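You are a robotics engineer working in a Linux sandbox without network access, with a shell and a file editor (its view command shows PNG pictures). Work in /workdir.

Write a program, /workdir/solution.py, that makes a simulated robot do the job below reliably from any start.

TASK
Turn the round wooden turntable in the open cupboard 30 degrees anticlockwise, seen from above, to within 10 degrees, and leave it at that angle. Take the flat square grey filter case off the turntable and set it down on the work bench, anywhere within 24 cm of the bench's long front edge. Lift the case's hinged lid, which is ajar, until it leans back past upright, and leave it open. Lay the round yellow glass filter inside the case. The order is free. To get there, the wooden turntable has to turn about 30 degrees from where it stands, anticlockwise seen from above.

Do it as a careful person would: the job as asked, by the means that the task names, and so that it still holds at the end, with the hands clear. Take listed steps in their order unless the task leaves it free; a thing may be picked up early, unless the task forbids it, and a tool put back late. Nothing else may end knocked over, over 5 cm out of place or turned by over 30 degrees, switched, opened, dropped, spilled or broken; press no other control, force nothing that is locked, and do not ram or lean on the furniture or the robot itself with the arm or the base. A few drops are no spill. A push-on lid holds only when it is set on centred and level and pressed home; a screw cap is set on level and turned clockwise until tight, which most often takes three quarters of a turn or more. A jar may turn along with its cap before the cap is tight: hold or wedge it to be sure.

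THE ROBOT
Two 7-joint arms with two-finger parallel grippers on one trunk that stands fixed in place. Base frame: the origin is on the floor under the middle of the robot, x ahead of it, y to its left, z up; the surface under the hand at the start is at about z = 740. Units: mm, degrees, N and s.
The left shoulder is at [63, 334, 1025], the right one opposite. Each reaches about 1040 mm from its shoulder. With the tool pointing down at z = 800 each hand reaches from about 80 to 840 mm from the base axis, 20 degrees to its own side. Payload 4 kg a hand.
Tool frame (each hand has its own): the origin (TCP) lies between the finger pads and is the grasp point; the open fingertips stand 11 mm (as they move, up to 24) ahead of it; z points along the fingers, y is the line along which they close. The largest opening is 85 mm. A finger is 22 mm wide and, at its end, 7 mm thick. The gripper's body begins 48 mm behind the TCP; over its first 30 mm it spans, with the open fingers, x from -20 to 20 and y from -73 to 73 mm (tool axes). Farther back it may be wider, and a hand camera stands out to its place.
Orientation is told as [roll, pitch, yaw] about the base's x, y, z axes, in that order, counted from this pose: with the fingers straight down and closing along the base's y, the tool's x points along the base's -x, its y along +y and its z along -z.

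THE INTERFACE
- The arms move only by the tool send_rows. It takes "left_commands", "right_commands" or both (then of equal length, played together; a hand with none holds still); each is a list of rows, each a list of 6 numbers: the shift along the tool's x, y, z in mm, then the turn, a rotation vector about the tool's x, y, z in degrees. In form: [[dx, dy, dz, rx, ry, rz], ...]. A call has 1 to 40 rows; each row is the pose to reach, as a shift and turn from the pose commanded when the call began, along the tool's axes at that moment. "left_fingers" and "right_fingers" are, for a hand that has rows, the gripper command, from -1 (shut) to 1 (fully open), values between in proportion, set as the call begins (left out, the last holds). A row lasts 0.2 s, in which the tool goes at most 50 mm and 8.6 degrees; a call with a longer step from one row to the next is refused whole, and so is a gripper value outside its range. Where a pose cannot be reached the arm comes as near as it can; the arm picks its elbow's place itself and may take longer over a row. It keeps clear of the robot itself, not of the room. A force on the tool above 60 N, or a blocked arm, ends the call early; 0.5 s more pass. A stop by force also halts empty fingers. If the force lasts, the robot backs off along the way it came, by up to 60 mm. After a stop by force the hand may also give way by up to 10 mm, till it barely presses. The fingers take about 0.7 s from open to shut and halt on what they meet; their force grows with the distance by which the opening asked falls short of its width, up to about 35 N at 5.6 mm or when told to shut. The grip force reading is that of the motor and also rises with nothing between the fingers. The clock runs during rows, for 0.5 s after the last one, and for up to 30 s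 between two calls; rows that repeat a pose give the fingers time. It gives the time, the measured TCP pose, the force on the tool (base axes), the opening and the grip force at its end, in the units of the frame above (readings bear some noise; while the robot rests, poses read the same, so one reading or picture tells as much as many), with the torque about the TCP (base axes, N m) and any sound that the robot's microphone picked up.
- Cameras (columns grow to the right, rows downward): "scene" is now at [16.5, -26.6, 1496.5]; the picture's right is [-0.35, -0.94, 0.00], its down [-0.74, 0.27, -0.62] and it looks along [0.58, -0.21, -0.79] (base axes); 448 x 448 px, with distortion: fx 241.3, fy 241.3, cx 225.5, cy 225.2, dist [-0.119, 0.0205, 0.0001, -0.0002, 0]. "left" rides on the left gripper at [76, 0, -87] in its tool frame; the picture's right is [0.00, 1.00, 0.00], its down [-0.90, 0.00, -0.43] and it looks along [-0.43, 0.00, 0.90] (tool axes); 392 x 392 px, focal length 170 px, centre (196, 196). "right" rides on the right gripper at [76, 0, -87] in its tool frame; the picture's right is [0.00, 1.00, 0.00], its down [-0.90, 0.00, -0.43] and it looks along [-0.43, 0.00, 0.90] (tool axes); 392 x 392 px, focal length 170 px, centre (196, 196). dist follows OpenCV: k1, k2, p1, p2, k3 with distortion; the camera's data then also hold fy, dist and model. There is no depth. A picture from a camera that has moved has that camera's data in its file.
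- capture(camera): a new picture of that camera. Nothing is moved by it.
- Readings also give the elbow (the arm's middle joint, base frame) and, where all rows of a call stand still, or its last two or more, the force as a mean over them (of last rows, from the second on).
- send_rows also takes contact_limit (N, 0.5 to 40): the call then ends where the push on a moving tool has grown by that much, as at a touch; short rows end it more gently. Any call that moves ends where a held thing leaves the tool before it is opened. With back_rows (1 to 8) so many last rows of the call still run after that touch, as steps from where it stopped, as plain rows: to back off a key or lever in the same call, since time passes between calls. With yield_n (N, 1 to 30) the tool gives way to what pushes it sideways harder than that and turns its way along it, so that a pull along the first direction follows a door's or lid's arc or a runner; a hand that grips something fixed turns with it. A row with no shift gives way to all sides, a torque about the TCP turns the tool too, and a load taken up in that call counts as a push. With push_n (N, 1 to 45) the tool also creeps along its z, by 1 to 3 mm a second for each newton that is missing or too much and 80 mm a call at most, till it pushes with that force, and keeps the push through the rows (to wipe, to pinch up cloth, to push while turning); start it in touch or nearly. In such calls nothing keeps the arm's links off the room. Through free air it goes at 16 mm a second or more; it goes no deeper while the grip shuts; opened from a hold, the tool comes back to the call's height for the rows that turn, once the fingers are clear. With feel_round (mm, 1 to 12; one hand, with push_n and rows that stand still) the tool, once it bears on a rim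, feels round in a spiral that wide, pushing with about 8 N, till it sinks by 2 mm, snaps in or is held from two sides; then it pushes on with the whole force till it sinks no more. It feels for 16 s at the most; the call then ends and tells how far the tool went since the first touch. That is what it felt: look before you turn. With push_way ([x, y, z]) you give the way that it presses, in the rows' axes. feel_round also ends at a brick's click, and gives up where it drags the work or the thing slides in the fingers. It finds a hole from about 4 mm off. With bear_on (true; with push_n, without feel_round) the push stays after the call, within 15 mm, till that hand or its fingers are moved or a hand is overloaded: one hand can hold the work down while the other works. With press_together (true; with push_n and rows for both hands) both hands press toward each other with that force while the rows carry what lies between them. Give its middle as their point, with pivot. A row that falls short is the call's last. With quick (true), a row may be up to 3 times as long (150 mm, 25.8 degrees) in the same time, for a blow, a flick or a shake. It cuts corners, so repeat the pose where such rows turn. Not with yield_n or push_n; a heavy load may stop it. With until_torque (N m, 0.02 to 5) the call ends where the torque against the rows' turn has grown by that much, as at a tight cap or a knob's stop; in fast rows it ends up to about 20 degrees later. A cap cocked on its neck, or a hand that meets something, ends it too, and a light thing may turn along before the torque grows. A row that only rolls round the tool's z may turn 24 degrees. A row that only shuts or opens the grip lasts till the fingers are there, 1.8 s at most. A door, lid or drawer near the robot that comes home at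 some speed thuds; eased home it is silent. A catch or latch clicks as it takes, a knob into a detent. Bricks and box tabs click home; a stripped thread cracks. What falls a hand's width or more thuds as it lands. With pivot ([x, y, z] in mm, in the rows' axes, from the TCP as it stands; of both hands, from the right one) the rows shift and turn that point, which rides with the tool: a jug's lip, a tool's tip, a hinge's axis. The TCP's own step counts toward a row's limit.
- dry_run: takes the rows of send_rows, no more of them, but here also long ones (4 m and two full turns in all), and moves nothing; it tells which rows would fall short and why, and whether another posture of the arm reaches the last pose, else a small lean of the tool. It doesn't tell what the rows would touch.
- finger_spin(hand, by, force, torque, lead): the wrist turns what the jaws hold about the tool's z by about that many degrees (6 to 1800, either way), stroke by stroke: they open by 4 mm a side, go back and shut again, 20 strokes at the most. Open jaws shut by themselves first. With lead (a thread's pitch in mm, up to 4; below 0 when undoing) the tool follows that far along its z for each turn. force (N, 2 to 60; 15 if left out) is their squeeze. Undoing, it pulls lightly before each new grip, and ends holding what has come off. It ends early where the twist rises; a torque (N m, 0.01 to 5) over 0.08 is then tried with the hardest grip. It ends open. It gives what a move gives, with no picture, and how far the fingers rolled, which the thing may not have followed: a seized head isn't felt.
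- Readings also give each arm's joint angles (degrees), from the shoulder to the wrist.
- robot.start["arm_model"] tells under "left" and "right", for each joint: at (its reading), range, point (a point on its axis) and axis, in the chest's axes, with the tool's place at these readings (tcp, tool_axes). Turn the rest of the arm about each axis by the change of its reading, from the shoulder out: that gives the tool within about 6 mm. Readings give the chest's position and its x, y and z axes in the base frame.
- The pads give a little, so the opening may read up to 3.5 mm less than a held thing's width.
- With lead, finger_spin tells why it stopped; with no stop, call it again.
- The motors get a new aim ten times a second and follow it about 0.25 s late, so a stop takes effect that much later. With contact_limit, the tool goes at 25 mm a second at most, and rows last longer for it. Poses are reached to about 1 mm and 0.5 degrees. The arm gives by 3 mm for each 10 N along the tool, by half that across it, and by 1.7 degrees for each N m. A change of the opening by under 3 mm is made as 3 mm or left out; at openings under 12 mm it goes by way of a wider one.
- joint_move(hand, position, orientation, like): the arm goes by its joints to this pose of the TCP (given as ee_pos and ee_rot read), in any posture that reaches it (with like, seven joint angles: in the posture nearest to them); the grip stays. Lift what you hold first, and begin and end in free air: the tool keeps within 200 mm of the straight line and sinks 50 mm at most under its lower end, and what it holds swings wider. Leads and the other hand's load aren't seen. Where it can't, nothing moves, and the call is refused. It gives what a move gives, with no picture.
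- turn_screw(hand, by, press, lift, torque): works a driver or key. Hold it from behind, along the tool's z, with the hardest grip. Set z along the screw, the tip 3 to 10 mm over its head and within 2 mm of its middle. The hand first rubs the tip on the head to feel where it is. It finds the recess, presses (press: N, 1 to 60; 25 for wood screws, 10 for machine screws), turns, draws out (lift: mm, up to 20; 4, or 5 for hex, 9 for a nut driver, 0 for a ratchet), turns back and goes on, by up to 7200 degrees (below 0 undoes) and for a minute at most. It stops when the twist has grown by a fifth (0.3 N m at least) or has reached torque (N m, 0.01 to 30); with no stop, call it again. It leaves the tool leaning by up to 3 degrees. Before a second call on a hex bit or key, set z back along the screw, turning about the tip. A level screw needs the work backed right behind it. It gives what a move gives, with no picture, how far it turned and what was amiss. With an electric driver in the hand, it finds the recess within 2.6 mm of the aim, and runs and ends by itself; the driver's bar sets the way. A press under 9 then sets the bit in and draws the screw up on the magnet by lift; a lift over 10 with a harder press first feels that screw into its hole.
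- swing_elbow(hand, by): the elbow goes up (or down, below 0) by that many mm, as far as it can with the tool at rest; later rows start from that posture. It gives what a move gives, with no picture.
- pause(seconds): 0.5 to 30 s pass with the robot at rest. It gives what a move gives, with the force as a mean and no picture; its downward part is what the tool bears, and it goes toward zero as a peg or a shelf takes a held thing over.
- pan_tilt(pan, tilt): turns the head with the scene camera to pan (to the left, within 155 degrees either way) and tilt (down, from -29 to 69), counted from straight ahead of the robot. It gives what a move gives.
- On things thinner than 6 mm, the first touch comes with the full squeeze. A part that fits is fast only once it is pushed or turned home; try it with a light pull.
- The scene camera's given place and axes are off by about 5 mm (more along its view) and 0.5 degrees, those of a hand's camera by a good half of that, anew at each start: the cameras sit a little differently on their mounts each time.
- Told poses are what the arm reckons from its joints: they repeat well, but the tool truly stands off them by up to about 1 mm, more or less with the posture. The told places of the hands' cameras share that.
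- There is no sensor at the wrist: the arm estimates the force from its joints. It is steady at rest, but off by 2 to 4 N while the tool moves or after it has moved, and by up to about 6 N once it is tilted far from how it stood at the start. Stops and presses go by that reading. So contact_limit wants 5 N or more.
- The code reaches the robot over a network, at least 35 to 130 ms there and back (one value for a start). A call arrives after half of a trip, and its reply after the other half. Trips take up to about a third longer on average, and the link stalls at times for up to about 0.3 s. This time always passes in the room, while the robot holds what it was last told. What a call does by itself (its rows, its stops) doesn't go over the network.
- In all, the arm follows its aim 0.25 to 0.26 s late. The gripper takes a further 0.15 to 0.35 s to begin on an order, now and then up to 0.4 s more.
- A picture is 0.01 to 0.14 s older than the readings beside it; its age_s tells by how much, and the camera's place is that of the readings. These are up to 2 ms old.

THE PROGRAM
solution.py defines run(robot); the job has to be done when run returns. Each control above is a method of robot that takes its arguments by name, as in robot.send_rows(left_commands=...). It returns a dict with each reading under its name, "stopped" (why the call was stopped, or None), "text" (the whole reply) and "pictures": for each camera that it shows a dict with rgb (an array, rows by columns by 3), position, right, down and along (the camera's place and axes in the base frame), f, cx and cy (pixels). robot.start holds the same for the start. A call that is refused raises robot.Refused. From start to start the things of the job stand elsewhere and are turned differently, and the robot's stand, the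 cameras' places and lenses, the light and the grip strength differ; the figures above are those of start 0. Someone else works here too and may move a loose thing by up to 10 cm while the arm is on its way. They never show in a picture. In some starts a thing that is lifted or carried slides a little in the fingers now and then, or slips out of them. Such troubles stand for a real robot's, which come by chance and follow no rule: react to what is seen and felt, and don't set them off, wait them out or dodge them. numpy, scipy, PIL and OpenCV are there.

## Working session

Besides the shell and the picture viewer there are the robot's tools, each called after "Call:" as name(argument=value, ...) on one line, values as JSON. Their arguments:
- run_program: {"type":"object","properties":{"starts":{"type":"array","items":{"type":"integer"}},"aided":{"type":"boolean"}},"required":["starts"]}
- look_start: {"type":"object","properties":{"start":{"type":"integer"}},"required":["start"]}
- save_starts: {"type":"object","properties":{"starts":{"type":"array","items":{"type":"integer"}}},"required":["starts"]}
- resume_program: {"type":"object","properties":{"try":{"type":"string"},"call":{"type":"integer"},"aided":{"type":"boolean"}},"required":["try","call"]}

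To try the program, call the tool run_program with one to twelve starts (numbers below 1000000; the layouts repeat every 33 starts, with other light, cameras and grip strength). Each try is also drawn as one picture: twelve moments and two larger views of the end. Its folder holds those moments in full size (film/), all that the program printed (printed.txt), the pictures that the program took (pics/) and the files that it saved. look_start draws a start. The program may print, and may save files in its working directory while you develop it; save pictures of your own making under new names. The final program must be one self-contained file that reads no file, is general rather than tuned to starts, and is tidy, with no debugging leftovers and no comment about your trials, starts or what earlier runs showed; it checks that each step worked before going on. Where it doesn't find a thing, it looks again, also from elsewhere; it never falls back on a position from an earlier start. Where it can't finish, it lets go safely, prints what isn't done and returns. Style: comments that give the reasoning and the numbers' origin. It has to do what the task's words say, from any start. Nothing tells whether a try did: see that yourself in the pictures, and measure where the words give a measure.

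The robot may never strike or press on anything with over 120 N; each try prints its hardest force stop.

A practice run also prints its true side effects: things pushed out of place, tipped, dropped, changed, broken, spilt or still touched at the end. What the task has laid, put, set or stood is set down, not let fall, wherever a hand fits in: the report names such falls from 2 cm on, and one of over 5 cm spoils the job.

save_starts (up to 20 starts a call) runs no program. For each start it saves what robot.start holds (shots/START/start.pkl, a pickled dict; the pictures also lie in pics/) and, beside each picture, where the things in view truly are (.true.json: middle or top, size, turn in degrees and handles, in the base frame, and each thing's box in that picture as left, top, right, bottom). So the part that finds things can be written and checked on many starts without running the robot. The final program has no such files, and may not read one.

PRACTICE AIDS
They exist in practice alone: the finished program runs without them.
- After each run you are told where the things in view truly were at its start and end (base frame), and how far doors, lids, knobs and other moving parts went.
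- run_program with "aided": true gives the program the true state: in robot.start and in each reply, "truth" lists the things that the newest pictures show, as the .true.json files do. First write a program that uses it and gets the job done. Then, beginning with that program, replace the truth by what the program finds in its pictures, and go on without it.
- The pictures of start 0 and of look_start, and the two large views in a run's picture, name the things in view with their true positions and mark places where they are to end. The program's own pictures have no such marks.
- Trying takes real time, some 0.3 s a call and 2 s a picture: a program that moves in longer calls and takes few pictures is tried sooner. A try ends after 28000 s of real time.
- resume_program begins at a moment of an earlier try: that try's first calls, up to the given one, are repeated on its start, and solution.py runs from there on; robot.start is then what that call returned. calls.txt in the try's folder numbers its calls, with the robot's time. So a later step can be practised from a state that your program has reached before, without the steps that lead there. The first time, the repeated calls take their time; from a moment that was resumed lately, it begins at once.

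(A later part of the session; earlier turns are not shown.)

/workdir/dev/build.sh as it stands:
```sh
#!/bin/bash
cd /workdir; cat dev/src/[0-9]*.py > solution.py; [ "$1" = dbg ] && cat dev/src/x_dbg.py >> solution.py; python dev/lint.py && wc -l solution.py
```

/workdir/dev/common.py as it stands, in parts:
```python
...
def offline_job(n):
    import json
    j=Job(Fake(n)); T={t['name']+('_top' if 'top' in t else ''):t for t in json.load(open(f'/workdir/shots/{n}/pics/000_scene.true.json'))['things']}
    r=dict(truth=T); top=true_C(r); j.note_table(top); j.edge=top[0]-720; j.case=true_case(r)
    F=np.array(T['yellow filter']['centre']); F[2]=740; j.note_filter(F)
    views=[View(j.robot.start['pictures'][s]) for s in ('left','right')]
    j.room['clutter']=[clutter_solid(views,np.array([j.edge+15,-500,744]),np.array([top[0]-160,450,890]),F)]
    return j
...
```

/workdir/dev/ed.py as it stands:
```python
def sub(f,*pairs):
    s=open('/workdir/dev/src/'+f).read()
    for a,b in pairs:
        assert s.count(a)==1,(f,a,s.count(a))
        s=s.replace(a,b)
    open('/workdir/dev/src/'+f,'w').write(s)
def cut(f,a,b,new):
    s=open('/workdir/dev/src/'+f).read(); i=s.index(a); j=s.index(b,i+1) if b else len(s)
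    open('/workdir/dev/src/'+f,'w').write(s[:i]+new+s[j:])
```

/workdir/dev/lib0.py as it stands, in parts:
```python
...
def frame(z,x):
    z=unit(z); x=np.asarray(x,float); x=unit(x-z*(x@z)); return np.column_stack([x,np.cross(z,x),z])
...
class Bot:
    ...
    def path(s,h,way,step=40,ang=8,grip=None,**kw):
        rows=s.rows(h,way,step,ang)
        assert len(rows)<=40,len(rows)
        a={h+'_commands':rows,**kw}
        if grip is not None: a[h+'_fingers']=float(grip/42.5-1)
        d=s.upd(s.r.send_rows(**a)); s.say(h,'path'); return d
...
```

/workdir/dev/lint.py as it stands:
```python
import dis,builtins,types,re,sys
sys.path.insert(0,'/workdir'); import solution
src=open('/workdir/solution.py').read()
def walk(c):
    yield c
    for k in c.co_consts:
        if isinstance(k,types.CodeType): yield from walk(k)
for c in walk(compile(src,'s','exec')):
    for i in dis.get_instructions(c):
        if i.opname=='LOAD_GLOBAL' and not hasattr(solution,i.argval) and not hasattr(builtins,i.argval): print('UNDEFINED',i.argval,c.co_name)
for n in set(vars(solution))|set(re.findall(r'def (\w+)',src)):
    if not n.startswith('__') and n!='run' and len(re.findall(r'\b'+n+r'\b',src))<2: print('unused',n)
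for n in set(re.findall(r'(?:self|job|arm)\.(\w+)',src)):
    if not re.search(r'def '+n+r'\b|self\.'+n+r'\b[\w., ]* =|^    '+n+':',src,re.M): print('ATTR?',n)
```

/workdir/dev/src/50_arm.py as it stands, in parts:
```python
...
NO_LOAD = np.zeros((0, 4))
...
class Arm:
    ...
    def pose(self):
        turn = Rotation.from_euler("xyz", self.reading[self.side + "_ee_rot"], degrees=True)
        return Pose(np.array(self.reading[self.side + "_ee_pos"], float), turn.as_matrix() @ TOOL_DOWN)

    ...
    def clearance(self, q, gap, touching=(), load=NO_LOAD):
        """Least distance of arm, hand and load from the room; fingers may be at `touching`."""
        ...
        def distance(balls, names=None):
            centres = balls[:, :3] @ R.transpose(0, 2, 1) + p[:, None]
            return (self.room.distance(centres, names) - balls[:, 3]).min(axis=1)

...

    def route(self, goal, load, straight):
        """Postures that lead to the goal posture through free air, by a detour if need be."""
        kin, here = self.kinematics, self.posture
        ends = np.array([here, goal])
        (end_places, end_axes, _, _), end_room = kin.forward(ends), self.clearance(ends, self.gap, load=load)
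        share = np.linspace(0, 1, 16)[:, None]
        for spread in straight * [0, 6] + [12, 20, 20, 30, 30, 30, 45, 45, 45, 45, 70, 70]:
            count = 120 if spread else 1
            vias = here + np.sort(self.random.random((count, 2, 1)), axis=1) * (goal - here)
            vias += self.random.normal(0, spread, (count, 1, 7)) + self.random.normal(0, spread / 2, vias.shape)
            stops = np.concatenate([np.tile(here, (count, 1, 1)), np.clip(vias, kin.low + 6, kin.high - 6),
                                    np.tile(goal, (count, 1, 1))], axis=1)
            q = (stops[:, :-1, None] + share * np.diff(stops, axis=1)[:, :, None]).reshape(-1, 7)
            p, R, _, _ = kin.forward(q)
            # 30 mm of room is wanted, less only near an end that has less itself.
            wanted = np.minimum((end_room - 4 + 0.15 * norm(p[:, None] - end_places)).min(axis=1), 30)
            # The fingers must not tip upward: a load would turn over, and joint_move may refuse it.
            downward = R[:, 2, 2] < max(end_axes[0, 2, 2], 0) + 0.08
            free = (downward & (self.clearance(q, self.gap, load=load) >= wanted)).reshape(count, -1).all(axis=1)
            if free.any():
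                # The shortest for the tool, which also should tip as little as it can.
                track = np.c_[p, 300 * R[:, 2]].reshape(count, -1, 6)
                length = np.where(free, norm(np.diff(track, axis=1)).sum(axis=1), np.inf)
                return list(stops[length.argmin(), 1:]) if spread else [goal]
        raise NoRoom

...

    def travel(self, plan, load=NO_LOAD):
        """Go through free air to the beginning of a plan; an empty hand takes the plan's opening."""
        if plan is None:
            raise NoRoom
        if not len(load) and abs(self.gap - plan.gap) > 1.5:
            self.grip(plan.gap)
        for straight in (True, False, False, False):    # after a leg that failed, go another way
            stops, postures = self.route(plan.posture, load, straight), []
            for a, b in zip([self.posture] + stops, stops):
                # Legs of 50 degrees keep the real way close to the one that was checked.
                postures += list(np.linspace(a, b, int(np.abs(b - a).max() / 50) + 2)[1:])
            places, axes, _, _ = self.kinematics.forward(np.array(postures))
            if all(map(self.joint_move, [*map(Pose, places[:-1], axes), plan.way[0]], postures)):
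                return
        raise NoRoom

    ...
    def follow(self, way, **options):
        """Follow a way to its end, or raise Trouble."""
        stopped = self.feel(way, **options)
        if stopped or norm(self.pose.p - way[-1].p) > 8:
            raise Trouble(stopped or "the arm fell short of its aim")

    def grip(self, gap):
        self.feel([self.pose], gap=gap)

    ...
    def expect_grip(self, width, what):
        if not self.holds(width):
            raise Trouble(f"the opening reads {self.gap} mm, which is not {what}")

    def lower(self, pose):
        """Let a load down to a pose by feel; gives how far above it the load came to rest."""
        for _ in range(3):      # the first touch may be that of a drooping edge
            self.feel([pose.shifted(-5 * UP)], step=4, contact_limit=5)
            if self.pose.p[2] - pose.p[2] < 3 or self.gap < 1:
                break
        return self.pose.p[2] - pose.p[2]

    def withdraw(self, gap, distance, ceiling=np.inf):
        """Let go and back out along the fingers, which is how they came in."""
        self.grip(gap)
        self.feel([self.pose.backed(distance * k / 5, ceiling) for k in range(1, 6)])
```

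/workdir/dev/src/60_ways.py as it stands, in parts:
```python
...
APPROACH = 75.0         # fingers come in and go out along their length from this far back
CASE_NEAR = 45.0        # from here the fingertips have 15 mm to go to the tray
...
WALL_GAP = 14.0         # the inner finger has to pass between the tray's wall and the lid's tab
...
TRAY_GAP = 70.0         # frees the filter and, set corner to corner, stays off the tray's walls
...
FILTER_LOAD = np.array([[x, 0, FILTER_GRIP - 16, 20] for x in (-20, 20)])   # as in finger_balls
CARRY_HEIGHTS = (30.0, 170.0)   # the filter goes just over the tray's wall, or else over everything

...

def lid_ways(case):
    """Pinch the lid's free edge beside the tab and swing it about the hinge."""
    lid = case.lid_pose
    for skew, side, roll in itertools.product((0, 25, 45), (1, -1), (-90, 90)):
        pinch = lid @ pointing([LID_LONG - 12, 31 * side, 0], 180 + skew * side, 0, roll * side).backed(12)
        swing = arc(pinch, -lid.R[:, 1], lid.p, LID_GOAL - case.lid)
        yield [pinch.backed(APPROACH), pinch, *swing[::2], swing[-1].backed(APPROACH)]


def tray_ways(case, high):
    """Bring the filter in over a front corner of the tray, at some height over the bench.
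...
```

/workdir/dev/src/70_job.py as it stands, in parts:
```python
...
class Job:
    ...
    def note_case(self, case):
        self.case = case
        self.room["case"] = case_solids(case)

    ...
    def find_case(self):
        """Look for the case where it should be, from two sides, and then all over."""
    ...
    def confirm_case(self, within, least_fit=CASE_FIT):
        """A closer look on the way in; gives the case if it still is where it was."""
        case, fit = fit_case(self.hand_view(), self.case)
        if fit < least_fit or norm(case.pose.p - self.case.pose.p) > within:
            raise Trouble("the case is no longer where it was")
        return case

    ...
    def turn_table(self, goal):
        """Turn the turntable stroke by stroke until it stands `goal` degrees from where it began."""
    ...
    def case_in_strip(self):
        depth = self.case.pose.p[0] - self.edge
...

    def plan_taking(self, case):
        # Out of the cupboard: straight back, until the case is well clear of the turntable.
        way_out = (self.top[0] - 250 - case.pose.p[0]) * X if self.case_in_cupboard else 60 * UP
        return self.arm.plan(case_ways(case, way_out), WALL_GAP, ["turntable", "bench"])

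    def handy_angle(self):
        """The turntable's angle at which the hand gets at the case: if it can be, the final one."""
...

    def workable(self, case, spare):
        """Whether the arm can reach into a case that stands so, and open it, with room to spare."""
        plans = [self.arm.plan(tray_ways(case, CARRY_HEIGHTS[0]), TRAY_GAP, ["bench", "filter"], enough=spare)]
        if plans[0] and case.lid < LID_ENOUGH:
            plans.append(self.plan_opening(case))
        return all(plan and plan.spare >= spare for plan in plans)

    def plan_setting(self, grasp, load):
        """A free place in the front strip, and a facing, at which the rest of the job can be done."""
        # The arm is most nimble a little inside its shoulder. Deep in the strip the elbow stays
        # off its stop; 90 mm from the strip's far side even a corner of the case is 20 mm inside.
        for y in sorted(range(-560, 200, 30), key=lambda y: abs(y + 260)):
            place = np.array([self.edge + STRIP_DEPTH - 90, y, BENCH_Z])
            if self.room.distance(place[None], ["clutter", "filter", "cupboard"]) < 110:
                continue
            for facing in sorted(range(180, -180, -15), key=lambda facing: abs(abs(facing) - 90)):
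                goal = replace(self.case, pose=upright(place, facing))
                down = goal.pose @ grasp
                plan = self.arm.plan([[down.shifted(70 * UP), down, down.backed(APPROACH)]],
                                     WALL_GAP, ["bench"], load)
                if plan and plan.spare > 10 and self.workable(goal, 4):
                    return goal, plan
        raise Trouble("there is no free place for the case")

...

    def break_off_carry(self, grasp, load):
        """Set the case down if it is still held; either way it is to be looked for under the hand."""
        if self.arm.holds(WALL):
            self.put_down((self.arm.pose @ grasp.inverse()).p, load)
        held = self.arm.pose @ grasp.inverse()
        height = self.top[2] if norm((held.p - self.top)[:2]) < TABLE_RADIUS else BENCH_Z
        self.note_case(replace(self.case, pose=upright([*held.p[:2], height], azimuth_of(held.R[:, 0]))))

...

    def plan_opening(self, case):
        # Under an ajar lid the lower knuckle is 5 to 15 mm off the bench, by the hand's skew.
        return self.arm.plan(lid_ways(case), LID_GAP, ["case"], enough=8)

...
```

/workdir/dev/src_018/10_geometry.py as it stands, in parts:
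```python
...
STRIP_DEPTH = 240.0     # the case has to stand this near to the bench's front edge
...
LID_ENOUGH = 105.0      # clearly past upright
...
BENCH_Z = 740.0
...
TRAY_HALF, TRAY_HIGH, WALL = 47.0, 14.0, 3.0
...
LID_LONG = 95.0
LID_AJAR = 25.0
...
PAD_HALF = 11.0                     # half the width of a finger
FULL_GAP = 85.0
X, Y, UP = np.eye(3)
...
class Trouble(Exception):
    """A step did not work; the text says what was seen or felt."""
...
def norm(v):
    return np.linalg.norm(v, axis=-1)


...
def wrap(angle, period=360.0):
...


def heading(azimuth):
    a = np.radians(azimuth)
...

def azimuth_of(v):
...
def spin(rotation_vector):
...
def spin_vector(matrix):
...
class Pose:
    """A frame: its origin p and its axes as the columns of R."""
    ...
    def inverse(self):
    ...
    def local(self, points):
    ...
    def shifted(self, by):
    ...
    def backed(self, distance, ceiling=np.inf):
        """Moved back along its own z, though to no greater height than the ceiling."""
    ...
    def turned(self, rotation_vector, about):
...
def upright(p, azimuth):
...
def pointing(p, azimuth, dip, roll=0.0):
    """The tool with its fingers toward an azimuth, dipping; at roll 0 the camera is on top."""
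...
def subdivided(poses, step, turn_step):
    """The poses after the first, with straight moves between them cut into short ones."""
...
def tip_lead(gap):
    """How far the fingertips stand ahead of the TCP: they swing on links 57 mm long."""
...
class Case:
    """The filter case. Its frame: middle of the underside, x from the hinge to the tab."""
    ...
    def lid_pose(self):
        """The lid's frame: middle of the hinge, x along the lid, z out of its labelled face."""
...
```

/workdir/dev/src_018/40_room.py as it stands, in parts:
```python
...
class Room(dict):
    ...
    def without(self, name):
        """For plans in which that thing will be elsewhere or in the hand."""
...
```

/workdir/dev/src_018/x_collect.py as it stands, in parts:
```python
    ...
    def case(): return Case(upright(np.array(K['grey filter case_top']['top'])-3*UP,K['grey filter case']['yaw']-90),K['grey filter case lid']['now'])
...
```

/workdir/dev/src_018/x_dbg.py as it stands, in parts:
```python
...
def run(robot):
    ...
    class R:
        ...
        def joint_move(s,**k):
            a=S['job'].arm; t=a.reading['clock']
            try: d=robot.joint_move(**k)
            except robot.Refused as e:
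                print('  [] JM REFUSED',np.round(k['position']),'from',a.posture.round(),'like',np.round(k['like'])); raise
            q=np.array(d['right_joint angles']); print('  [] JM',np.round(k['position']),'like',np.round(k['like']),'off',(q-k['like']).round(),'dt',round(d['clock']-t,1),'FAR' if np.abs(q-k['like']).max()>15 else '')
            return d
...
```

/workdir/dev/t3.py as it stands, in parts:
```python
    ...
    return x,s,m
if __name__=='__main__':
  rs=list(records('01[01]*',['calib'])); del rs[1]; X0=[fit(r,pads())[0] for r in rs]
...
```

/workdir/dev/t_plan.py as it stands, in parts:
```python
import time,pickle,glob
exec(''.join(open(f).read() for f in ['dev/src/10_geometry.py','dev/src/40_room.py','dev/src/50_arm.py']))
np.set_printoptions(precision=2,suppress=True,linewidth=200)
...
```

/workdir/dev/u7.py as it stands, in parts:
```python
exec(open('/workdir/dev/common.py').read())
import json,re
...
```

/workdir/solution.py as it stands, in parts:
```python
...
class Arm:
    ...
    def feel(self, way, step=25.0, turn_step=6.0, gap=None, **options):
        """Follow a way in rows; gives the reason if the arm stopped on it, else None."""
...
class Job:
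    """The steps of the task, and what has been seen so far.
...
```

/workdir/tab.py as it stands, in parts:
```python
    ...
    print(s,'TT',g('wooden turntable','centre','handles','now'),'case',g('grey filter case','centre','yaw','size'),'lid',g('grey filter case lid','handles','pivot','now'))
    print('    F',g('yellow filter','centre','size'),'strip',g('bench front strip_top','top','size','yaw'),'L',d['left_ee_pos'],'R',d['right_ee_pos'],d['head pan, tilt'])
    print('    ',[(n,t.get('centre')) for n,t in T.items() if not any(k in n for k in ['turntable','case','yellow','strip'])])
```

```bash
cd /workdir && cp -r dev/src dev/src_020 && python - <<'E'
import sys; sys.path.insert(0,'dev')
from ed import *
sub('60_ways.py',('''def lid_ways(case):''','''def carry_ways(start, goal, grasp):
    """Carry the case level, and low as early as there is room: a slip is then a short fall."""
    turn, down = spin_vector(goal.R @ start.R.T), goal @ grasp
    for high, share, aside in itertools.product(CARRY_HEIGHTS, (0.1, 0.4, 0.8), (0, -90)):
        place = start.p + share * (goal.p - start.p) + aside * Y
        via = Pose(np.r_[place[:2], BENCH_Z + high], spin(share * turn) @ start.R)
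        track = subdivided([start, via, goal.shifted(high * UP), goal.shifted(25 * UP)], 75, 24)
        yield [*(pose @ grasp for pose in track), down, down.backed(APPROACH)]


def prise_ways(case):
    """Get one fingertip under the tab of a lid that is too low to be pinched, and raise it.

    Under a shut lid the tab is 14 mm up and the fingertip is 7 mm thick, so the tip comes in
    level, 8 mm under the lid; a dip of 33 degrees keeps the open hand's knuckle off the bench.
    """
    for skew, side in itertools.product((0, 45, -45, 90, -90), (1, -1)):
        hand = case.pose @ pointing([0, 0, 0], 180 + skew, 33, 90 * side)
        # The corner of the lower fingertip that leads toward the tray, in the tool's frame.
        corner = [-side * np.sign(skew) * PAD_HALF, side * FULL_GAP / 2, tip_lead(FULL_GAP)]
        swing = [Pose(replace(case, lid=lid).lid_pose.place([LID_LONG, 5 * np.sign(skew), -8]) - hand.R @ corner, hand.R)
                 for lid in np.linspace(case.lid, LID_AJAR + 8, 4)]
        near = swing[0].backed(25, ceiling=swing[0].p[2])
        yield [near.backed(50), near, *swing, swing[-1].backed(APPROACH, ceiling=swing[-1].p[2])]


def lid_ways(case):'''),
("# the filter goes just over the tray's wall, or else over everything","# a load goes just over the tray's wall, or else over everything"))
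sub('50_arm.py',('def route(self, goal, load, straight):','def route(self, goal, straight):'),
('self.clearance(ends, self.gap, load=load)','self.clearance(ends, self.gap)'),
('self.clearance(q, self.gap, load=load)','self.clearance(q, self.gap)'),
('# The fingers must not tip upward: a load would turn over, and joint_move may refuse it.','# joint_move may refuse a leg that tips the fingers upward.'),
('def travel(self, plan, load=NO_LOAD):','def travel(self, plan):'),
("of a plan; an empty hand takes the plan's opening.","of a plan, with the plan's opening."),
('if not len(load) and abs(','if abs('),('self.route(plan.posture, load, straight)','self.route(plan.posture, straight)'))
cut('70_job.py','    def plan_setting','    def break_off_carry','''    def goals(self, grasp, load):
        """Free places in the front strip, with facings, at which the rest of the job can be done."""
        # Sideways on, the lid is opened most easily; of the two ways, the one with less turning.
        facings = sorted(range(-180, 180, 15),
                         key=lambda facing: abs(abs(facing) - 90) + 0.3 * abs(wrap(facing - self.case.facing)))
        # The arm is most nimble a little inside its shoulder. Deep in the strip the elbow stays
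        # off its stop; 90 mm from the strip's far side even a corner of the case is 20 mm inside.
        for y in sorted(range(-560, 200, 30), key=lambda y: abs(y + 260)):
            place = np.array([self.edge + STRIP_DEPTH - 90, y, BENCH_Z])
            if (self.room.distance(place[None], ["clutter", "filter", "cupboard"]) < 110
                    or not self.can_reach_into(replace(self.case, pose=upright(place, 180)), 4)):
                continue
            for facing in facings:
                goal = replace(self.case, pose=upright(place, facing))
                down = goal.pose @ grasp
                plan = self.arm.plan([[down, down.backed(APPROACH)]], WALL_GAP, ["bench"], load)
                if plan and plan.spare > 10 and self.workable(goal, 4):
                    yield goal

    def plan_carrying(self, taking, grasp, load):
        """A goal for the case, and a plan that goes on from its taking to there in rows alone."""
        for goal in itertools.islice(self.goals(grasp, load), 20):
            carries = carry_ways(taking[-1] @ grasp.inverse(), goal.pose, grasp)
            plan = self.arm.plan((taking + carry for carry in carries), WALL_GAP, ["turntable", "bench"], load, 10)
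            if plan:
                return goal, plan
        raise Trouble("there is no free place for the case")

    def fetch_case(self):
        arm = self.arm
        self.find_case()
        if self.case.lid < LID_AJAR - 4:
            self.prise_lid()
        with self.room.without("case"):
            if self.case_in_strip() and self.workable(self.case, 0):
                return
            angle = self.handy_angle() if self.case_in_cupboard else self.turned
        self.turn_table(angle)
        with self.room.without("case"):
            taking = self.plan_taking(self.case)
            if taking is None:
                raise NoRoom
            grasp = self.case.pose.inverse() @ taking.way[3]
            # Four balls cover the case, the front ones larger for the lid and for any droop.
            load = np.array([[*grasp.local(np.array([x, y, z])), radius]
                             for x, z, radius in ((-25, 10, 34), (25, 25, 40)) for y in (-25, 25)])
            goal, plan = self.plan_carrying(taking.way, grasp, load)
        _, before, _, pinch, lifted, *carry, down, _ = plan.way
        arm.travel(plan)
        try:
            arm.follow([before], step=15)
            self.take_case(grasp)
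            self.room.pop("case")
            arm.follow([arm.pose.shifted(lifted.p - pinch.p)], step=5)
            arm.follow(carry, step=20)
            arm.expect_grip(WALL, "the tray's wall")
            arm.lower(down)
            self.note_case(goal)
        finally:
            if "case" not in self.room:
                self.break_off_carry(grasp, load)
            arm.withdraw(WALL_GAP, APPROACH, ceiling=before.p[2])
        self.find_case()
        if not self.case_in_strip():
            raise Trouble("the case does not stand in the bench's front strip")

    def take_case(self, grasp):
        """Close in with a look before each stretch, and pinch the wall."""
        arm = self.arm
        for within, back in ((10, CASE_NEAR), (4, 0)):
            self.note_case(self.confirm_case(within))
            arm.follow([(self.case.pose @ grasp).backed(back)], step=5, contact_limit=10)
        self.confirm_case(4)
        arm.grip(0)
        arm.expect_grip(WALL, "the tray's wall")

''')
sub('70_job.py',('else 60 * UP','else 15 * UP'))
cut('70_job.py','    def workable','    def goals','''    def can_reach_into(self, case, spare):
        plan = self.arm.plan(tray_ways(case, CARRY_HEIGHTS[0]), TRAY_GAP, ["bench", "filter"], enough=spare)
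        return plan is not None and plan.spare >= spare

    def workable(self, case, spare):
        """Whether the arm can reach into a case that stands so, and open it, with room to spare."""
        if case.lid < LID_ENOUGH:
            plan = self.plan_opening(case)
            if plan is None or plan.spare < spare:
                return False
        return self.can_reach_into(case, spare)

''')
sub('70_job.py',('''    def plan_opening(self, case):''','''    def prise_lid(self):
        """A fall has knocked the lid down: set it ajar again, so that fingers fit under it."""
        arm = self.arm
        plan = arm.plan(prise_ways(self.case), FULL_GAP, ["bench", "case", "turntable"], enough=8)
        arm.travel(plan)
        self.confirm_case(8, 0.35)
        try:
            arm.follow(plan.way[1:-1], step=5, contact_limit=20)
        finally:
            arm.withdraw(FULL_GAP, APPROACH, ceiling=plan.way[-1].p[2])
        self.note_case(replace(self.case, lid=LID_AJAR + 8))
        self.find_case()
        if self.case.lid < LID_AJAR - 4:
            raise Trouble(f"the lid stays down at {self.case.lid:.0f} degrees")

    def plan_opening(self, case):'''))
E
dev/build.sh dbg; nproc; cat > dev/t_plan4.py <<'E'
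import os; os.environ['OMP_NUM_THREADS']=os.environ['OPENBLAS_NUM_THREADS']='1'
exec(open('/workdir/dev/common.py').read())
from multiprocessing import Pool
def carry(j):
    taking=j.plan_taking(j.case)
    if not taking: return 'NO TAKE'
    grasp = j.case.pose.inverse() @ taking.way[3]
    load = np.array([[*grasp.local(np.array([x, y, z])), radius] for x, z, radius in ((-25, 10, 34), (25, 25, 40)) for y in (-25, 25)])
    try: goal,plan=j.plan_carrying(taking.way,grasp,load)
    except Trouble as e: return 'NO CARRY az %.0f'%azimuth_of(taking.way[3].R[:,2])
    C=np.array([(w@grasp.inverse()).p for w in plan.way[5:]]); k=np.argmax(np.abs(np.diff(C[:,2]))<.01)
    return f'az {azimuth_of(taking.way[3].R[:,2]):.0f}>{azimuth_of(plan.way[-1].R[:,2]):.0f} sp {taking.spare:.0f}>{plan.spare:.0f} y {goal.pose.p[1]:.0f} f {goal.facing:.0f} via {C[k].astype(int)}'
def one(n):
    t=time.time(); j=offline_job(n); j.arm.reading=dict(j.arm.reading); j.arm.reading['right_joint angles']=[-15,27,-56,111,-73,-45,70]
    a=j.handy_angle(); j.case=replace(j.case,pose=j.case.pose.turned(a*UP,j.top))
    return f'{n} a{a:.0f} {carry(j)} t{time.time()-t:.0f}'
if __name__=='__main__':
    with Pool(4) as p: print('\n'.join(p.map(one,range(33),1)))
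E
timeout 570 python dev/t_plan4.py
```

```text
ATTR? get
ATTR? pop
1451 solution.py
2
0 a30 az -15>-90 sp 48>9 y -230 f 90 via [ 531 -263  770] t10
1 a30 az -15>-90 sp 52>9 y -260 f 90 via [ 581 -305  910] t8
2 a30 az -15>-90 sp 52>9 y -230 f 90 via [ 531 -143  770] t10
3 a30 az -15>-90 sp 52>9 y -260 f 90 via [ 454 -235  770] t6
4 a30 az -15>-90 sp 52>9 y -260 f 90 via [ 581 -305  910] t9
5 a30 az -15>-90 sp 48>9 y -230 f 90 via [ 531 -263  770] t9
6 a30 az -15>-90 sp 48>9 y -230 f 90 via [ 531 -263  770] t9
7 a30 az -15>-90 sp 38>9 y -230 f 90 via [ 531 -293  770] t8
8 a30 az -15>-90 sp 48>9 y -230 f 90 via [ 531 -263  770] t8
9 a30 az -15>-90 sp 52>9 y -230 f 90 via [ 627 -190  770] t11
10 a30 az -15>-90 sp 52>9 y -230 f 90 via [ 627 -190  770] t10
11 a30 az -15>-90 sp 38>9 y -230 f 90 via [ 531 -293  770] t10
12 a30 az -15>-90 sp 52>9 y -260 f 90 via [ 581 -305  910] t8
13 a30 az -15>-90 sp 48>9 y -230 f 90 via [ 531 -263  770] t9
14 a30 az 39>90 sp 32>9 y -230 f -90 via [ 628 -255  770] t9
15 a30 az 48>90 sp 28>9 y -230 f -90 via [ 628 -252  770] t9
16 a-15 az 30>-60 sp 15>4 y -140 f -150 via [ 404 -131  910] t39
17 a30 az -15>-90 sp 38>9 y -230 f 90 via [ 531 -293  770] t9
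18 a30 az -15>-90 sp 52>9 y -230 f 90 via [ 627 -190  770] t9
19 a30 az -15>-90 sp 52>9 y -230 f 90 via [ 627 -190  770] t9
20 a30 az -15>-90 sp 48>9 y -230 f 90 via [ 531 -263  770] t9
21 a30 az -15>-90 sp 52>9 y -260 f 90 via [ 454 -235  770] t8
22 a30 az -15>-90 sp 52>9 y -230 f 90 via [ 627 -190  770] t7
23 a30 NO CARRY az 26 t92
24 a30 az -15>-90 sp 52>9 y -260 f 90 via [ 454 -235  770] t7
25 a30 az -15>-90 sp 38>9 y -230 f 90 via [ 531 -293  770] t9
26 a30 az -15>-90 sp 52>9 y -260 f 90 via [ 454 -235  770] t7
27 a30 az -15>-90 sp 52>9 y -260 f 90 via [ 454 -225  910] t8
28 a30 az -15>-90 sp 48>9 y -230 f 90 via [ 531 -263  770] t8
29 a30 az -15>-90 sp 38>9 y -230 f 90 via [ 531 -293  770] t8
30 a30 az -15>-90 sp 48>9 y -230 f 90 via [ 531 -263  770] t9
31 a30 az 35>90 sp 31>9 y -260 f -90 via [ 582 -291  770] t7
32 a30 az -26>-60 sp 35>9 y -140 f -150 via [ 404 -144  910] t20
```

```bash
cd /workdir && python - <<'E'
import sys; sys.path.insert(0,'dev')
from ed import *
cut('60_ways.py','def carry_ways','def prise_ways','''def case_load(case, tool):
    """Balls, as in finger_balls, over the corners of the held tray and of its lid."""
    corners = [frame.place([x, y, z]) for y in (-30, 30)
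               for frame, x, z in ((case.pose, -30, 7), (case.pose, 30, 7), (case.lid_pose, 80, 0))]
    return np.c_[tool.local(np.array(corners)), np.full(len(corners), 25)]


def carry_ways(start, goal, grasp):
    """Carry the case level, and low as early as there is room: a slip is then a short fall.

    Where the hand has to swing past straight ahead, it does so early, before the elbow folds up.
    """
    turn, down = spin_vector(goal.R @ start.R.T), goal @ grasp
    for high, share, aside, early in itertools.product((30, 70, 170), (0.05, 0.35), (0, -90), (0, 0.5)):
        place = np.r_[(start.p + share * (goal.p - start.p) + aside * Y)[:2], BENCH_Z + high]
        vias = [Pose(place, spin(part * turn) @ start.R) for part in (share, share + early)]
        track = subdivided([start, *vias, goal.shifted(high * UP), goal.shifted(25 * UP)], 75, 24)
        yield [*(pose @ grasp for pose in track), down, down.backed(APPROACH)]


''')
cut('70_job.py','            # Four balls cover','            goal, plan = self.plan_carrying','''            load = case_load(self.case, taking.way[3])
''')
s=open('dev/t_plan4.py').read()
import re
s=re.sub(r'    load = np.array.*\n','    load = case_load(j.case,taking.way[3])\n',s)
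s=s.replace('Pool(4)','Pool(2)').replace('range(33),1','[int(a) for a in sys.argv[1:]] or range(33),1')
open('dev/t_plan4.py','w').write(s)
E
timeout 570 python dev/t_plan4.py 23 16 32 0 1 2 3 7 9 14 15 27 31
```

```text
23 a30 az 26>-60 sp 16>10 y -140 f -150 via [ 644 -161  910] t20
16 a-15 az 30>-60 sp 15>10 y -140 f -150 via [ 644 -187  910] t21
32 a30 az -26>-60 sp 35>15 y -140 f -150 via [ 547 -243  770] t19
0 a30 az -15>-90 sp 48>15 y -230 f 90 via [ 643 -231  770] t2
1 a30 az -15>-90 sp 52>15 y -260 f 90 via [ 693 -280  770] t1
2 a30 az -15>-90 sp 52>15 y -230 f 90 via [ 643 -183  770] t2
3 a30 az -15>-90 sp 52>15 y -260 f 90 via [ 693 -232  770] t1
7 a30 az -15>-90 sp 38>13 y -230 f 90 via [ 643 -278  770] t2
9 a30 az -15>-90 sp 52>15 y -230 f 90 via [ 643 -183  770] t2
14 a30 az 39>90 sp 32>13 y -230 f -90 via [ 644 -161  770] t2
15 a30 az 48>90 sp 28>15 y -230 f -90 via [ 644 -158  770] t1
27 a30 az -15>-90 sp 52>15 y -260 f 90 via [ 694 -185  770] t2
31 a30 az 35>90 sp 31>15 y -260 f -90 via [ 694 -166  770] t1
```

```bash
cd /workdir && cat > dev/t_plan5.py <<'E'
import sys; sys.path.insert(0,'/workdir/dev')
from t_plan4 import *
def mk(k):
    r=np.random.default_rng(k); n=int(r.integers(33)); j=offline_job(n); j.arm.reading=dict(j.arm.reading); j.arm.reading['right_joint angles']=[-15,27,-56,111,-73,-45,70]; return r,n,j
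def A(k):
    t=time.time(); r,n,j=mk(k)
    while True:
        p=j.case.pose.p+r.uniform(0,100)*heading(r.uniform(0,360))
        if norm(p-j.top)<132: break
    j.case=Case(upright(p,r.uniform(-180,180)),25); d=(p-j.top)[:2].astype(int),round(j.case.facing)
    a=j.handy_angle(); j.case=replace(j.case,pose=j.case.pose.turned(a*UP,j.top))
    return f'{k} L{n} {d[0]} f{d[1]} a{a:.0f} {carry(j)} t{time.time()-t:.0f}'
def fallen(k):
    r,n,j=mk(k)
    while True:
        p=np.array([j.edge+r.uniform(40,520),r.uniform(-400,-120),740])
        if j.room.distance(p[None],['clutter','cupboard'])>55: break
    j.case=Case(upright(p,r.uniform(-180,180)),0); return n,j
def B(k):
    t=time.time(); n,j=fallen(k); j.note_case(j.case)
    pr=j.arm.plan(prise_ways(j.case), FULL_GAP, ["bench", "case", "turntable"], enough=8); j.room.pop('case')
    j.case=replace(j.case,lid=33)
    return f'{k} L{n} {j.case.pose.p[:2].astype(int)} f{j.case.facing:.0f} pr {pr and (round(pr.spare),round(wrap(azimuth_of(pr.way[0].R[:,2])-j.case.facing-180)))} '+('stays' if j.case_in_strip() and j.workable(j.case,0) else carry(j))+f' t{time.time()-t:.0f}'
if __name__=='__main__':
    with Pool(2) as p:
        for l in p.imap(globals()[sys.argv[1]],range(int(sys.argv[2]),int(sys.argv[3]))): print(l,flush=True)
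E
timeout 280 python dev/t_plan5.py A 0 20; timeout 280 python dev/t_plan5.py B 0 20
```

```text
0 L28 [-48 111] f-174 a30 az 36>90 sp 21>15 y -230 f -90 via [ 644 -213  770] t2
1 L15 [-35  34] f-33 a-60 az -3>-60 sp 13>10 y -140 f -150 via [ 644 -142  910] t22
2 L27 [-63  77] f-147 a30 az -27>-105 sp 36>15 y -380 f 165 via [ 694 -208  770] t46
3 L26 [-67  82] f30 a45 az -15>60 sp 29>6 y -350 f 150 via [ 694 -277  770] t31
4 L23 [-11  60] f-151 a30 az -31>-60 sp 20>13 y -140 f -150 via [ 548 -232  770] t18
5 L22 [-48 114] f-42 a90 az -42>75 sp 22>4 y -470 f 165 via [ 644 -292  910] t51
6 L14 [-49  84] f48 a45 az 3>75 sp 32>12 y -470 f 165 via [ 643 -180  770] t48
7 L31 [-48 -19] f-99 a0 az -9>-60 sp 22>15 y -260 f -150 via [ 693 -212  770] t3
8 L23 [-8 10] f-39 a-45 az 6>-60 sp 14>12 y -140 f -150 via [ 644 -175  910] t25
9 L13 [-97  87] f100 a30 az -50>-90 sp 46>11 y -230 f 90 via [ 548 -276  810] t5
10 L25 [-65  86] f-126 a30 az -6>-120 sp 29>14 y -500 f 150 via [ 644 -212  770] t41
11 L4 [-73 107] f154 a30 az 4>90 sp 41>15 y -260 f -90 via [ 694 -277  770] t2
12 L20 [-86  84] f-139 a30 az -19>-60 sp 47>13 y -140 f -150 via [ 548 -242  770] t19
13 L29 [-43  25] f-86 a0 az 4>-120 sp 18>8 y -500 f 150 via [ 643 -228  910] t52
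14 L4 [-85  70] f130 a30 az -20>-90 sp 40>15 y -260 f 90 via [ 694 -313  770] t2
15 L30 [-79 103] f-127 a30 az -7>-60 sp 38>12 y -140 f -150 via [ 643 -140  910] t22
16 L17 [-100   80] f-172 a30 az 38>90 sp 32>15 y -230 f -90 via [ 644 -310  769] t2
17 L24 [-80  44] f-174 a30 az 36>90 sp 31>10 y -260 f -90 via [ 694 -195  770] t1
18 L29 [-66 103] f23 a45 az -22>60 sp 17>5 y -500 f 150 via [ 644 -318  910] t48
19 L19 [-61  34] f14 a45 az -31>75 sp 13>6 y -470 f 165 via [ 644 -264  910] t47
0 L28 [ 359 -388] f-174 pr (9, 90) az -84>-60 sp 18>18 y -140 f -150 via [ 359 -388  770] t19
1 L15 [ 685 -312] f-28 pr None NO TAKE t1
2 L27 [ 423 -172] f-147 pr (15, 45) az -57>-105 sp 18>18 y -290 f 165 via [ 423 -172  770] t11
3 L26 [ 393 -175] f30 pr (9, 90) NO CARRY az -60 t135
4 L23 [ 268 -229] f-44 pr (15, 45) NO TAKE t1
5 L22 [ 617 -255] f-77 pr None NO TAKE t1
6 L14 [ 394 -296] f-45 pr (14, -45) NO CARRY az 45 t90
7 L31 [ 710 -182] f-99 pr (15, -45) az -9>-60 sp 18>17 y -260 f -150 via [ 710 -182  770] t3
8 L23 [ 703 -310] f104 pr (19, 0) NO CARRY az 14 t86
9 L13 [ 367 -231] f100 pr (19, 0) az -80>-90 sp 18>18 y -230 f 90 via [ 367 -231  770] t2
10 L25 [ 329 -168] f-126 pr (15, 45) az 144>60 sp 6>6 y -500 f 150 via [ 330 -184  910] t48
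11 L4 [ 519 -231] f-170 pr (12, 45) NO TAKE t1
12 L20 [ 316 -302] f-97 pr (19, 0) az 83>90 sp 18>18 y -230 f -90 via [ 316 -302  770] t1
13 L29 [ 640 -172] f-86 pr (15, -45) NO TAKE t1
14 L4 [ 453 -203] f130 pr (19, 0) az -50>-90 sp 18>18 y -260 f 90 via [ 453 -203  770] t1
15 L30 [ 621 -303] f-164 pr (14, -45) NO TAKE t1
```

```bash
cd /workdir && cat > dev/src/x_shut.py <<'E'

_set=Job.set_table
def set_table(j):
    _set(j)
    if getattr(j,'shut',0): return
    j.shut=1; a=j.arm; to=[0,0,8,15][int(abs(j.robot.start['right_ee_pos'][0]))%4]; print('shutting to',to)
    P=lambda lid,up:pointing(replace(j.case,lid=lid).lid_pose.place([70,0,1.5])+(tip_lead(0)+up)*UP,j.case.facing+180,90)
    way=[P(25,40),P(25,8),P(to,1 if to else -1),P(25,60)]
    plan=a.plan([way],0,['case','bench']); a.travel(plan); a.feel(way[1:3],step=4,contact_limit=6); a.feel(way[3:])
Job.set_table=set_table
E
dev/build.sh dbg; cat dev/src/x_shut.py >> solution.py; python - <<'E'
import pickle
print([(n,int(abs(pickle.load(open(f'/workdir/shots/{n}/start.pkl','rb'))['right_ee_pos'][0]))%4) for n in range(33)])
E
```

```text
ATTR? pop
ATTR? get
1459 solution.py
[(0, 0), (1, 2), (2, 3), (3, 0), (4, 0), (5, 1), (6, 2), (7, 0), (8, 1), (9, 1), (10, 1), (11, 3), (12, 2), (13, 0), (14, 1), (15, 2), (16, 1), (17, 0), (18, 3), (19, 0), (20, 2), (21, 3), (22, 1), (23, 3), (24, 1), (25, 1), (26, 1), (27, 3), (28, 3), (29, 1), (30, 1), (31, 0), (32, 1)]
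```

Call:
run_program(starts=[0,1,23,32], aided=true)

```text
start 0: the program crashed; ended at 0 s after 0 calls; force stops 0; side effects: none; picture: runs/021_start0/film.png
truly, at the start (base frame, mm): wooden turntable middle [910.0, -190.0, 973.0], turned to -0.0 degrees (shut 0.0, open 360.0); grey filter case middle [834.0, -85.0, 990.0], turned -135.0 degrees; bench front strip top [315.0, 0.0, 740.0], turned -90.0 degrees; grey filter case lid middle [838.0, -88.0, 1020.0], turned to 24.6 degrees (shut 0.0, open 125.0); yellow filter middle [250.0, 65.0, 743.0], turned 54.0 degrees; grey filter case top [835.0, -85.0, 986.0], turned -135.0 degrees; wide-angle lens front cap middle [482.0, 68.0, 841.0], turned -70.0 degrees; wide-angle lens focus ring middle [482.0, 68.0, 804.0], turned to 0.0 degrees (shut 0.0, open 120.0); cupboard wing latch middle [540.0, -545.0, 1172.0], turned to 90.0 degrees (shut 0.0, open 90.0); wide-angle lens middle [482.0, 68.0, 792.0], turned -70.0 degrees; ultra-wide lens front cap middle [480.0, -70.0, 799.0], turned -115.0 degrees
truly, at the end (base frame, mm): wooden turntable middle [910.0, -190.0, 973.0], turned to -0.0 degrees (shut 0.0, open 360.0); grey filter case middle [834.0, -85.0, 990.0], turned -135.0 degrees; bench front strip top [315.0, 0.0, 740.0], turned -90.0 degrees; grey filter case lid middle [838.0, -88.0, 1020.0], turned to 24.6 degrees (shut 0.0, open 125.0); yellow filter middle [250.0, 65.0, 743.0], turned 54.0 degrees; grey filter case top [835.0, -85.0, 986.0], turned -135.0 degrees; wide-angle lens front cap middle [482.0, 68.0, 841.0], turned -70.0 degrees; wide-angle lens focus ring middle [482.0, 68.0, 804.0], turned to 0.0 degrees (shut 0.0, open 120.0); cupboard wing latch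 middle [540.0, -545.0, 1172.0], turned to 90.0 degrees (shut 0.0, open 90.0); wide-angle lens middle [482.0, 68.0, 792.0], turned -70.0 degrees; ultra-wide lens front cap middle [480.0, -70.0, 799.0], turned -115.0 degrees
truly, parts that move: wooden turntable turns from 0 (shut) to 360 (open) degrees: -0 at the start, -0 to -0 on the way, -0 at the end; grey filter case lid turns from 0 (shut) to 125 (open) degrees: 24.6 at the start, 24.6 to 24.6 on the way, 24.6 at the end; wide-angle lens focus ring turns from 0 (shut) to 120 (open) degrees: 0 at the start, 0 to 0 on the way, 0 at the end; cupboard wing latch turns from 0 (shut) to 90 (open) degrees: 90 at the start, 90 to 90 on the way, 90 at the end
Traceback (most recent call last):
  File "solution.py", line 1434, in run
    for n in ('confirm_case','handy_angle','plan_setting'): trace(Job,n)
                                                            ~~~~~^^^^^^^
  File "solution.py", line 1427, in trace
    f=owner[name] if isinstance(owner,dict) else getattr(owner,name)
                                                 ~~~~~~~^^^^^^^^^^^^
AttributeError: type object 'Job' has no attribute 'plan_setting'. Did you mean: 'plan_opening'?

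start 1: the program crashed; ended at 0 s after 0 calls; force stops 0; side effects: none; picture: runs/021_start1/film.png
truly, at the start (base frame, mm): wooden turntable middle [960.0, -240.0, 973.0], turned to -0.0 degrees (shut 0.0, open 360.0); grey filter case middle [884.0, -134.0, 990.0], turned -135.0 degrees; bench front strip top [365.0, -50.0, 740.0], turned -90.0 degrees; grey filter case lid middle [888.0, -138.0, 1020.0], turned to 24.6 degrees (shut 0.0, open 125.0); yellow filter middle [300.0, 59.0, 743.0], turned -58.0 degrees; grey filter case top [885.0, -135.0, 986.0], turned -135.0 degrees; wide-angle lens front cap middle [532.0, 18.0, 841.0], turned -70.0 degrees
truly, at the end (base frame, mm): wooden turntable middle [960.0, -240.0, 973.0], turned to -0.0 degrees (shut 0.0, open 360.0); grey filter case middle [884.0, -134.0, 990.0], turned -135.0 degrees; bench front strip top [365.0, -50.0, 740.0], turned -90.0 degrees; grey filter case lid middle [888.0, -138.0, 1020.0], turned to 24.6 degrees (shut 0.0, open 125.0); yellow filter middle [300.0, 59.0, 743.0], turned -58.0 degrees; grey filter case top [885.0, -135.0, 986.0], turned -135.0 degrees; wide-angle lens front cap middle [532.0, 18.0, 841.0], turned -70.0 degrees
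truly, parts that move: wooden turntable turns from 0 (shut) to 360 (open) degrees: -0 at the start, -0 to -0 on the way, -0 at the end; grey filter case lid turns from 0 (shut) to 125 (open) degrees: 24.6 at the start, 24.6 to 24.6 on the way, 24.6 at the end
Traceback (most recent call last):
  File "solution.py", line 1434, in run
    for n in ('confirm_case','handy_angle','plan_setting'): trace(Job,n)
                                                            ~~~~~^^^^^^^
  File "solution.py", line 1427, in trace
    f=owner[name] if isinstance(owner,dict) else getattr(owner,name)
                                                 ~~~~~~~^^^^^^^^^^^^
AttributeError: type object 'Job' has no attribute 'plan_setting'. Did you mean: 'plan_opening'?

start 23: the program crashed; ended at 0 s after 0 calls; force stops 0; side effects: none; picture: runs/021_start23/film.png
truly, at the start (base frame, mm): wooden turntable middle [910.0, -190.0, 973.0], turned to -0.0 degrees (shut 0.0, open 360.0); grey filter case middle [848.0, -123.0, 990.0], turned -4.0 degrees; bench front strip top [315.0, 0.0, 740.0], turned -90.0 degrees; grey filter case lid middle [848.0, -118.0, 1020.0], turned to 24.6 degrees (shut 0.0, open 125.0); yellow filter middle [221.0, 22.0, 743.0], turned 169.0 degrees; grey filter case top [848.0, -122.0, 986.0], turned -4.0 degrees; wide-angle lens front cap middle [482.0, 68.0, 841.0], turned -70.0 degrees; wide-angle lens focus ring middle [482.0, 68.0, 804.0], turned to 0.0 degrees (shut 0.0, open 120.0); wide-angle lens middle [482.0, 68.0, 792.0], turned -70.0 degrees; reportage lens front cap middle [572.0, 0.0, 829.0], turned -82.0 degrees
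truly, at the end (base frame, mm): wooden turntable middle [910.0, -190.0, 973.0], turned to -0.0 degrees (shut 0.0, open 360.0); grey filter case middle [848.0, -123.0, 990.0], turned -4.0 degrees; bench front strip top [315.0, 0.0, 740.0], turned -90.0 degrees; grey filter case lid middle [848.0, -118.0, 1020.0], turned to 24.6 degrees (shut 0.0, open 125.0); yellow filter middle [221.0, 22.0, 743.0], turned 169.0 degrees; grey filter case top [848.0, -122.0, 986.0], turned -4.0 degrees; wide-angle lens front cap middle [482.0, 68.0, 841.0], turned -70.0 degrees; wide-angle lens focus ring middle [482.0, 68.0, 804.0], turned to 0.0 degrees (shut 0.0, open 120.0); wide-angle lens middle [482.0, 68.0, 792.0], turned -70.0 degrees; reportage lens front cap middle [572.0, 0.0, 829.0], turned -82.0 degrees
truly, parts that move: wooden turntable turns from 0 (shut) to 360 (open) degrees: -0 at the start, -0 to -0 on the way, -0 at the end; grey filter case lid turns from 0 (shut) to 125 (open) degrees: 24.6 at the start, 24.6 to 24.6 on the way, 24.6 at the end; wide-angle lens focus ring turns from 0 (shut) to 120 (open) degrees: 0 at the start, 0 to 0 on the way, 0 at the end
Traceback (most recent call last):
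  File "solution.py", line 1434, in run
    for n in ('confirm_case','handy_angle','plan_setting'): trace(Job,n)
                                                            ~~~~~^^^^^^^
  File "solution.py", line 1427, in trace
    f=owner[name] if isinstance(owner,dict) else getattr(owner,name)
                                                 ~~~~~~~^^^^^^^^^^^^
AttributeError: type object 'Job' has no attribute 'plan_setting'. Did you mean: 'plan_opening'?

start 32: the program crashed; ended at 0 s after 0 calls; force stops 0; side effects: none; picture: runs/021_start32/film.png
truly, at the start (base frame, mm): wooden turntable middle [910.0, -190.0, 973.0], turned to -0.0 degrees (shut 0.0, open 360.0); grey filter case middle [844.0, -119.0, 990.0], turned -56.0 degrees; bench front strip top [315.0, 0.0, 740.0], turned -90.0 degrees; grey filter case lid middle [848.0, -116.0, 1020.0], turned to 24.6 degrees (shut 0.0, open 125.0); yellow filter middle [360.0, 64.0, 743.0], turned 110.0 degrees; grey filter case top [845.0, -118.0, 986.0], turned -56.0 degrees; wide-angle lens front cap middle [482.0, 68.0, 841.0], turned -70.0 degrees; cupboard wing latch middle [540.0, -545.0, 1172.0], turned to 90.0 degrees (shut 0.0, open 90.0)
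truly, at the end (base frame, mm): wooden turntable middle [910.0, -190.0, 973.0], turned to -0.0 degrees (shut 0.0, open 360.0); grey filter case middle [844.0, -119.0, 990.0], turned -56.0 degrees; bench front strip top [315.0, 0.0, 740.0], turned -90.0 degrees; grey filter case lid middle [848.0, -116.0, 1020.0], turned to 24.6 degrees (shut 0.0, open 125.0); yellow filter middle [360.0, 64.0, 743.0], turned 110.0 degrees; grey filter case top [845.0, -118.0, 986.0], turned -56.0 degrees; wide-angle lens front cap middle [482.0, 68.0, 841.0], turned -70.0 degrees; cupboard wing latch middle [540.0, -545.0, 1172.0], turned to 90.0 degrees (shut 0.0, open 90.0)
truly, parts that move: wooden turntable turns from 0 (shut) to 360 (open) degrees: -0 at the start, -0 to -0 on the way, -0 at the end; grey filter case lid turns from 0 (shut) to 125 (open) degrees: 24.6 at the start, 24.6 to 24.6 on the way, 24.6 at the end; cupboard wing latch turns from 0 (shut) to 90 (open) degrees: 90 at the start, 90 to 90 on the way, 90 at the end
Traceback (most recent call last):
  File "solution.py", line 1434, in run
    for n in ('confirm_case','handy_angle','plan_setting'): trace(Job,n)
                                                            ~~~~~^^^^^^^
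  File "solution.py", line 1427, in trace
    f=owner[name] if isinstance(owner,dict) else getattr(owner,name)
                                                 ~~~~~~~^^^^^^^^^^^^
AttributeError: type object 'Job' has no attribute 'plan_setting'. Did you mean: 'plan_opening'?
```

```bash
cd /workdir && sed -i "s/'plan_setting'/'plan_carrying'/" dev/src/x_dbg.py && dev/build.sh dbg; cat dev/src/x_shut.py >> solution.py
```

```text
ATTR? get
ATTR? pop
1459 solution.py
```

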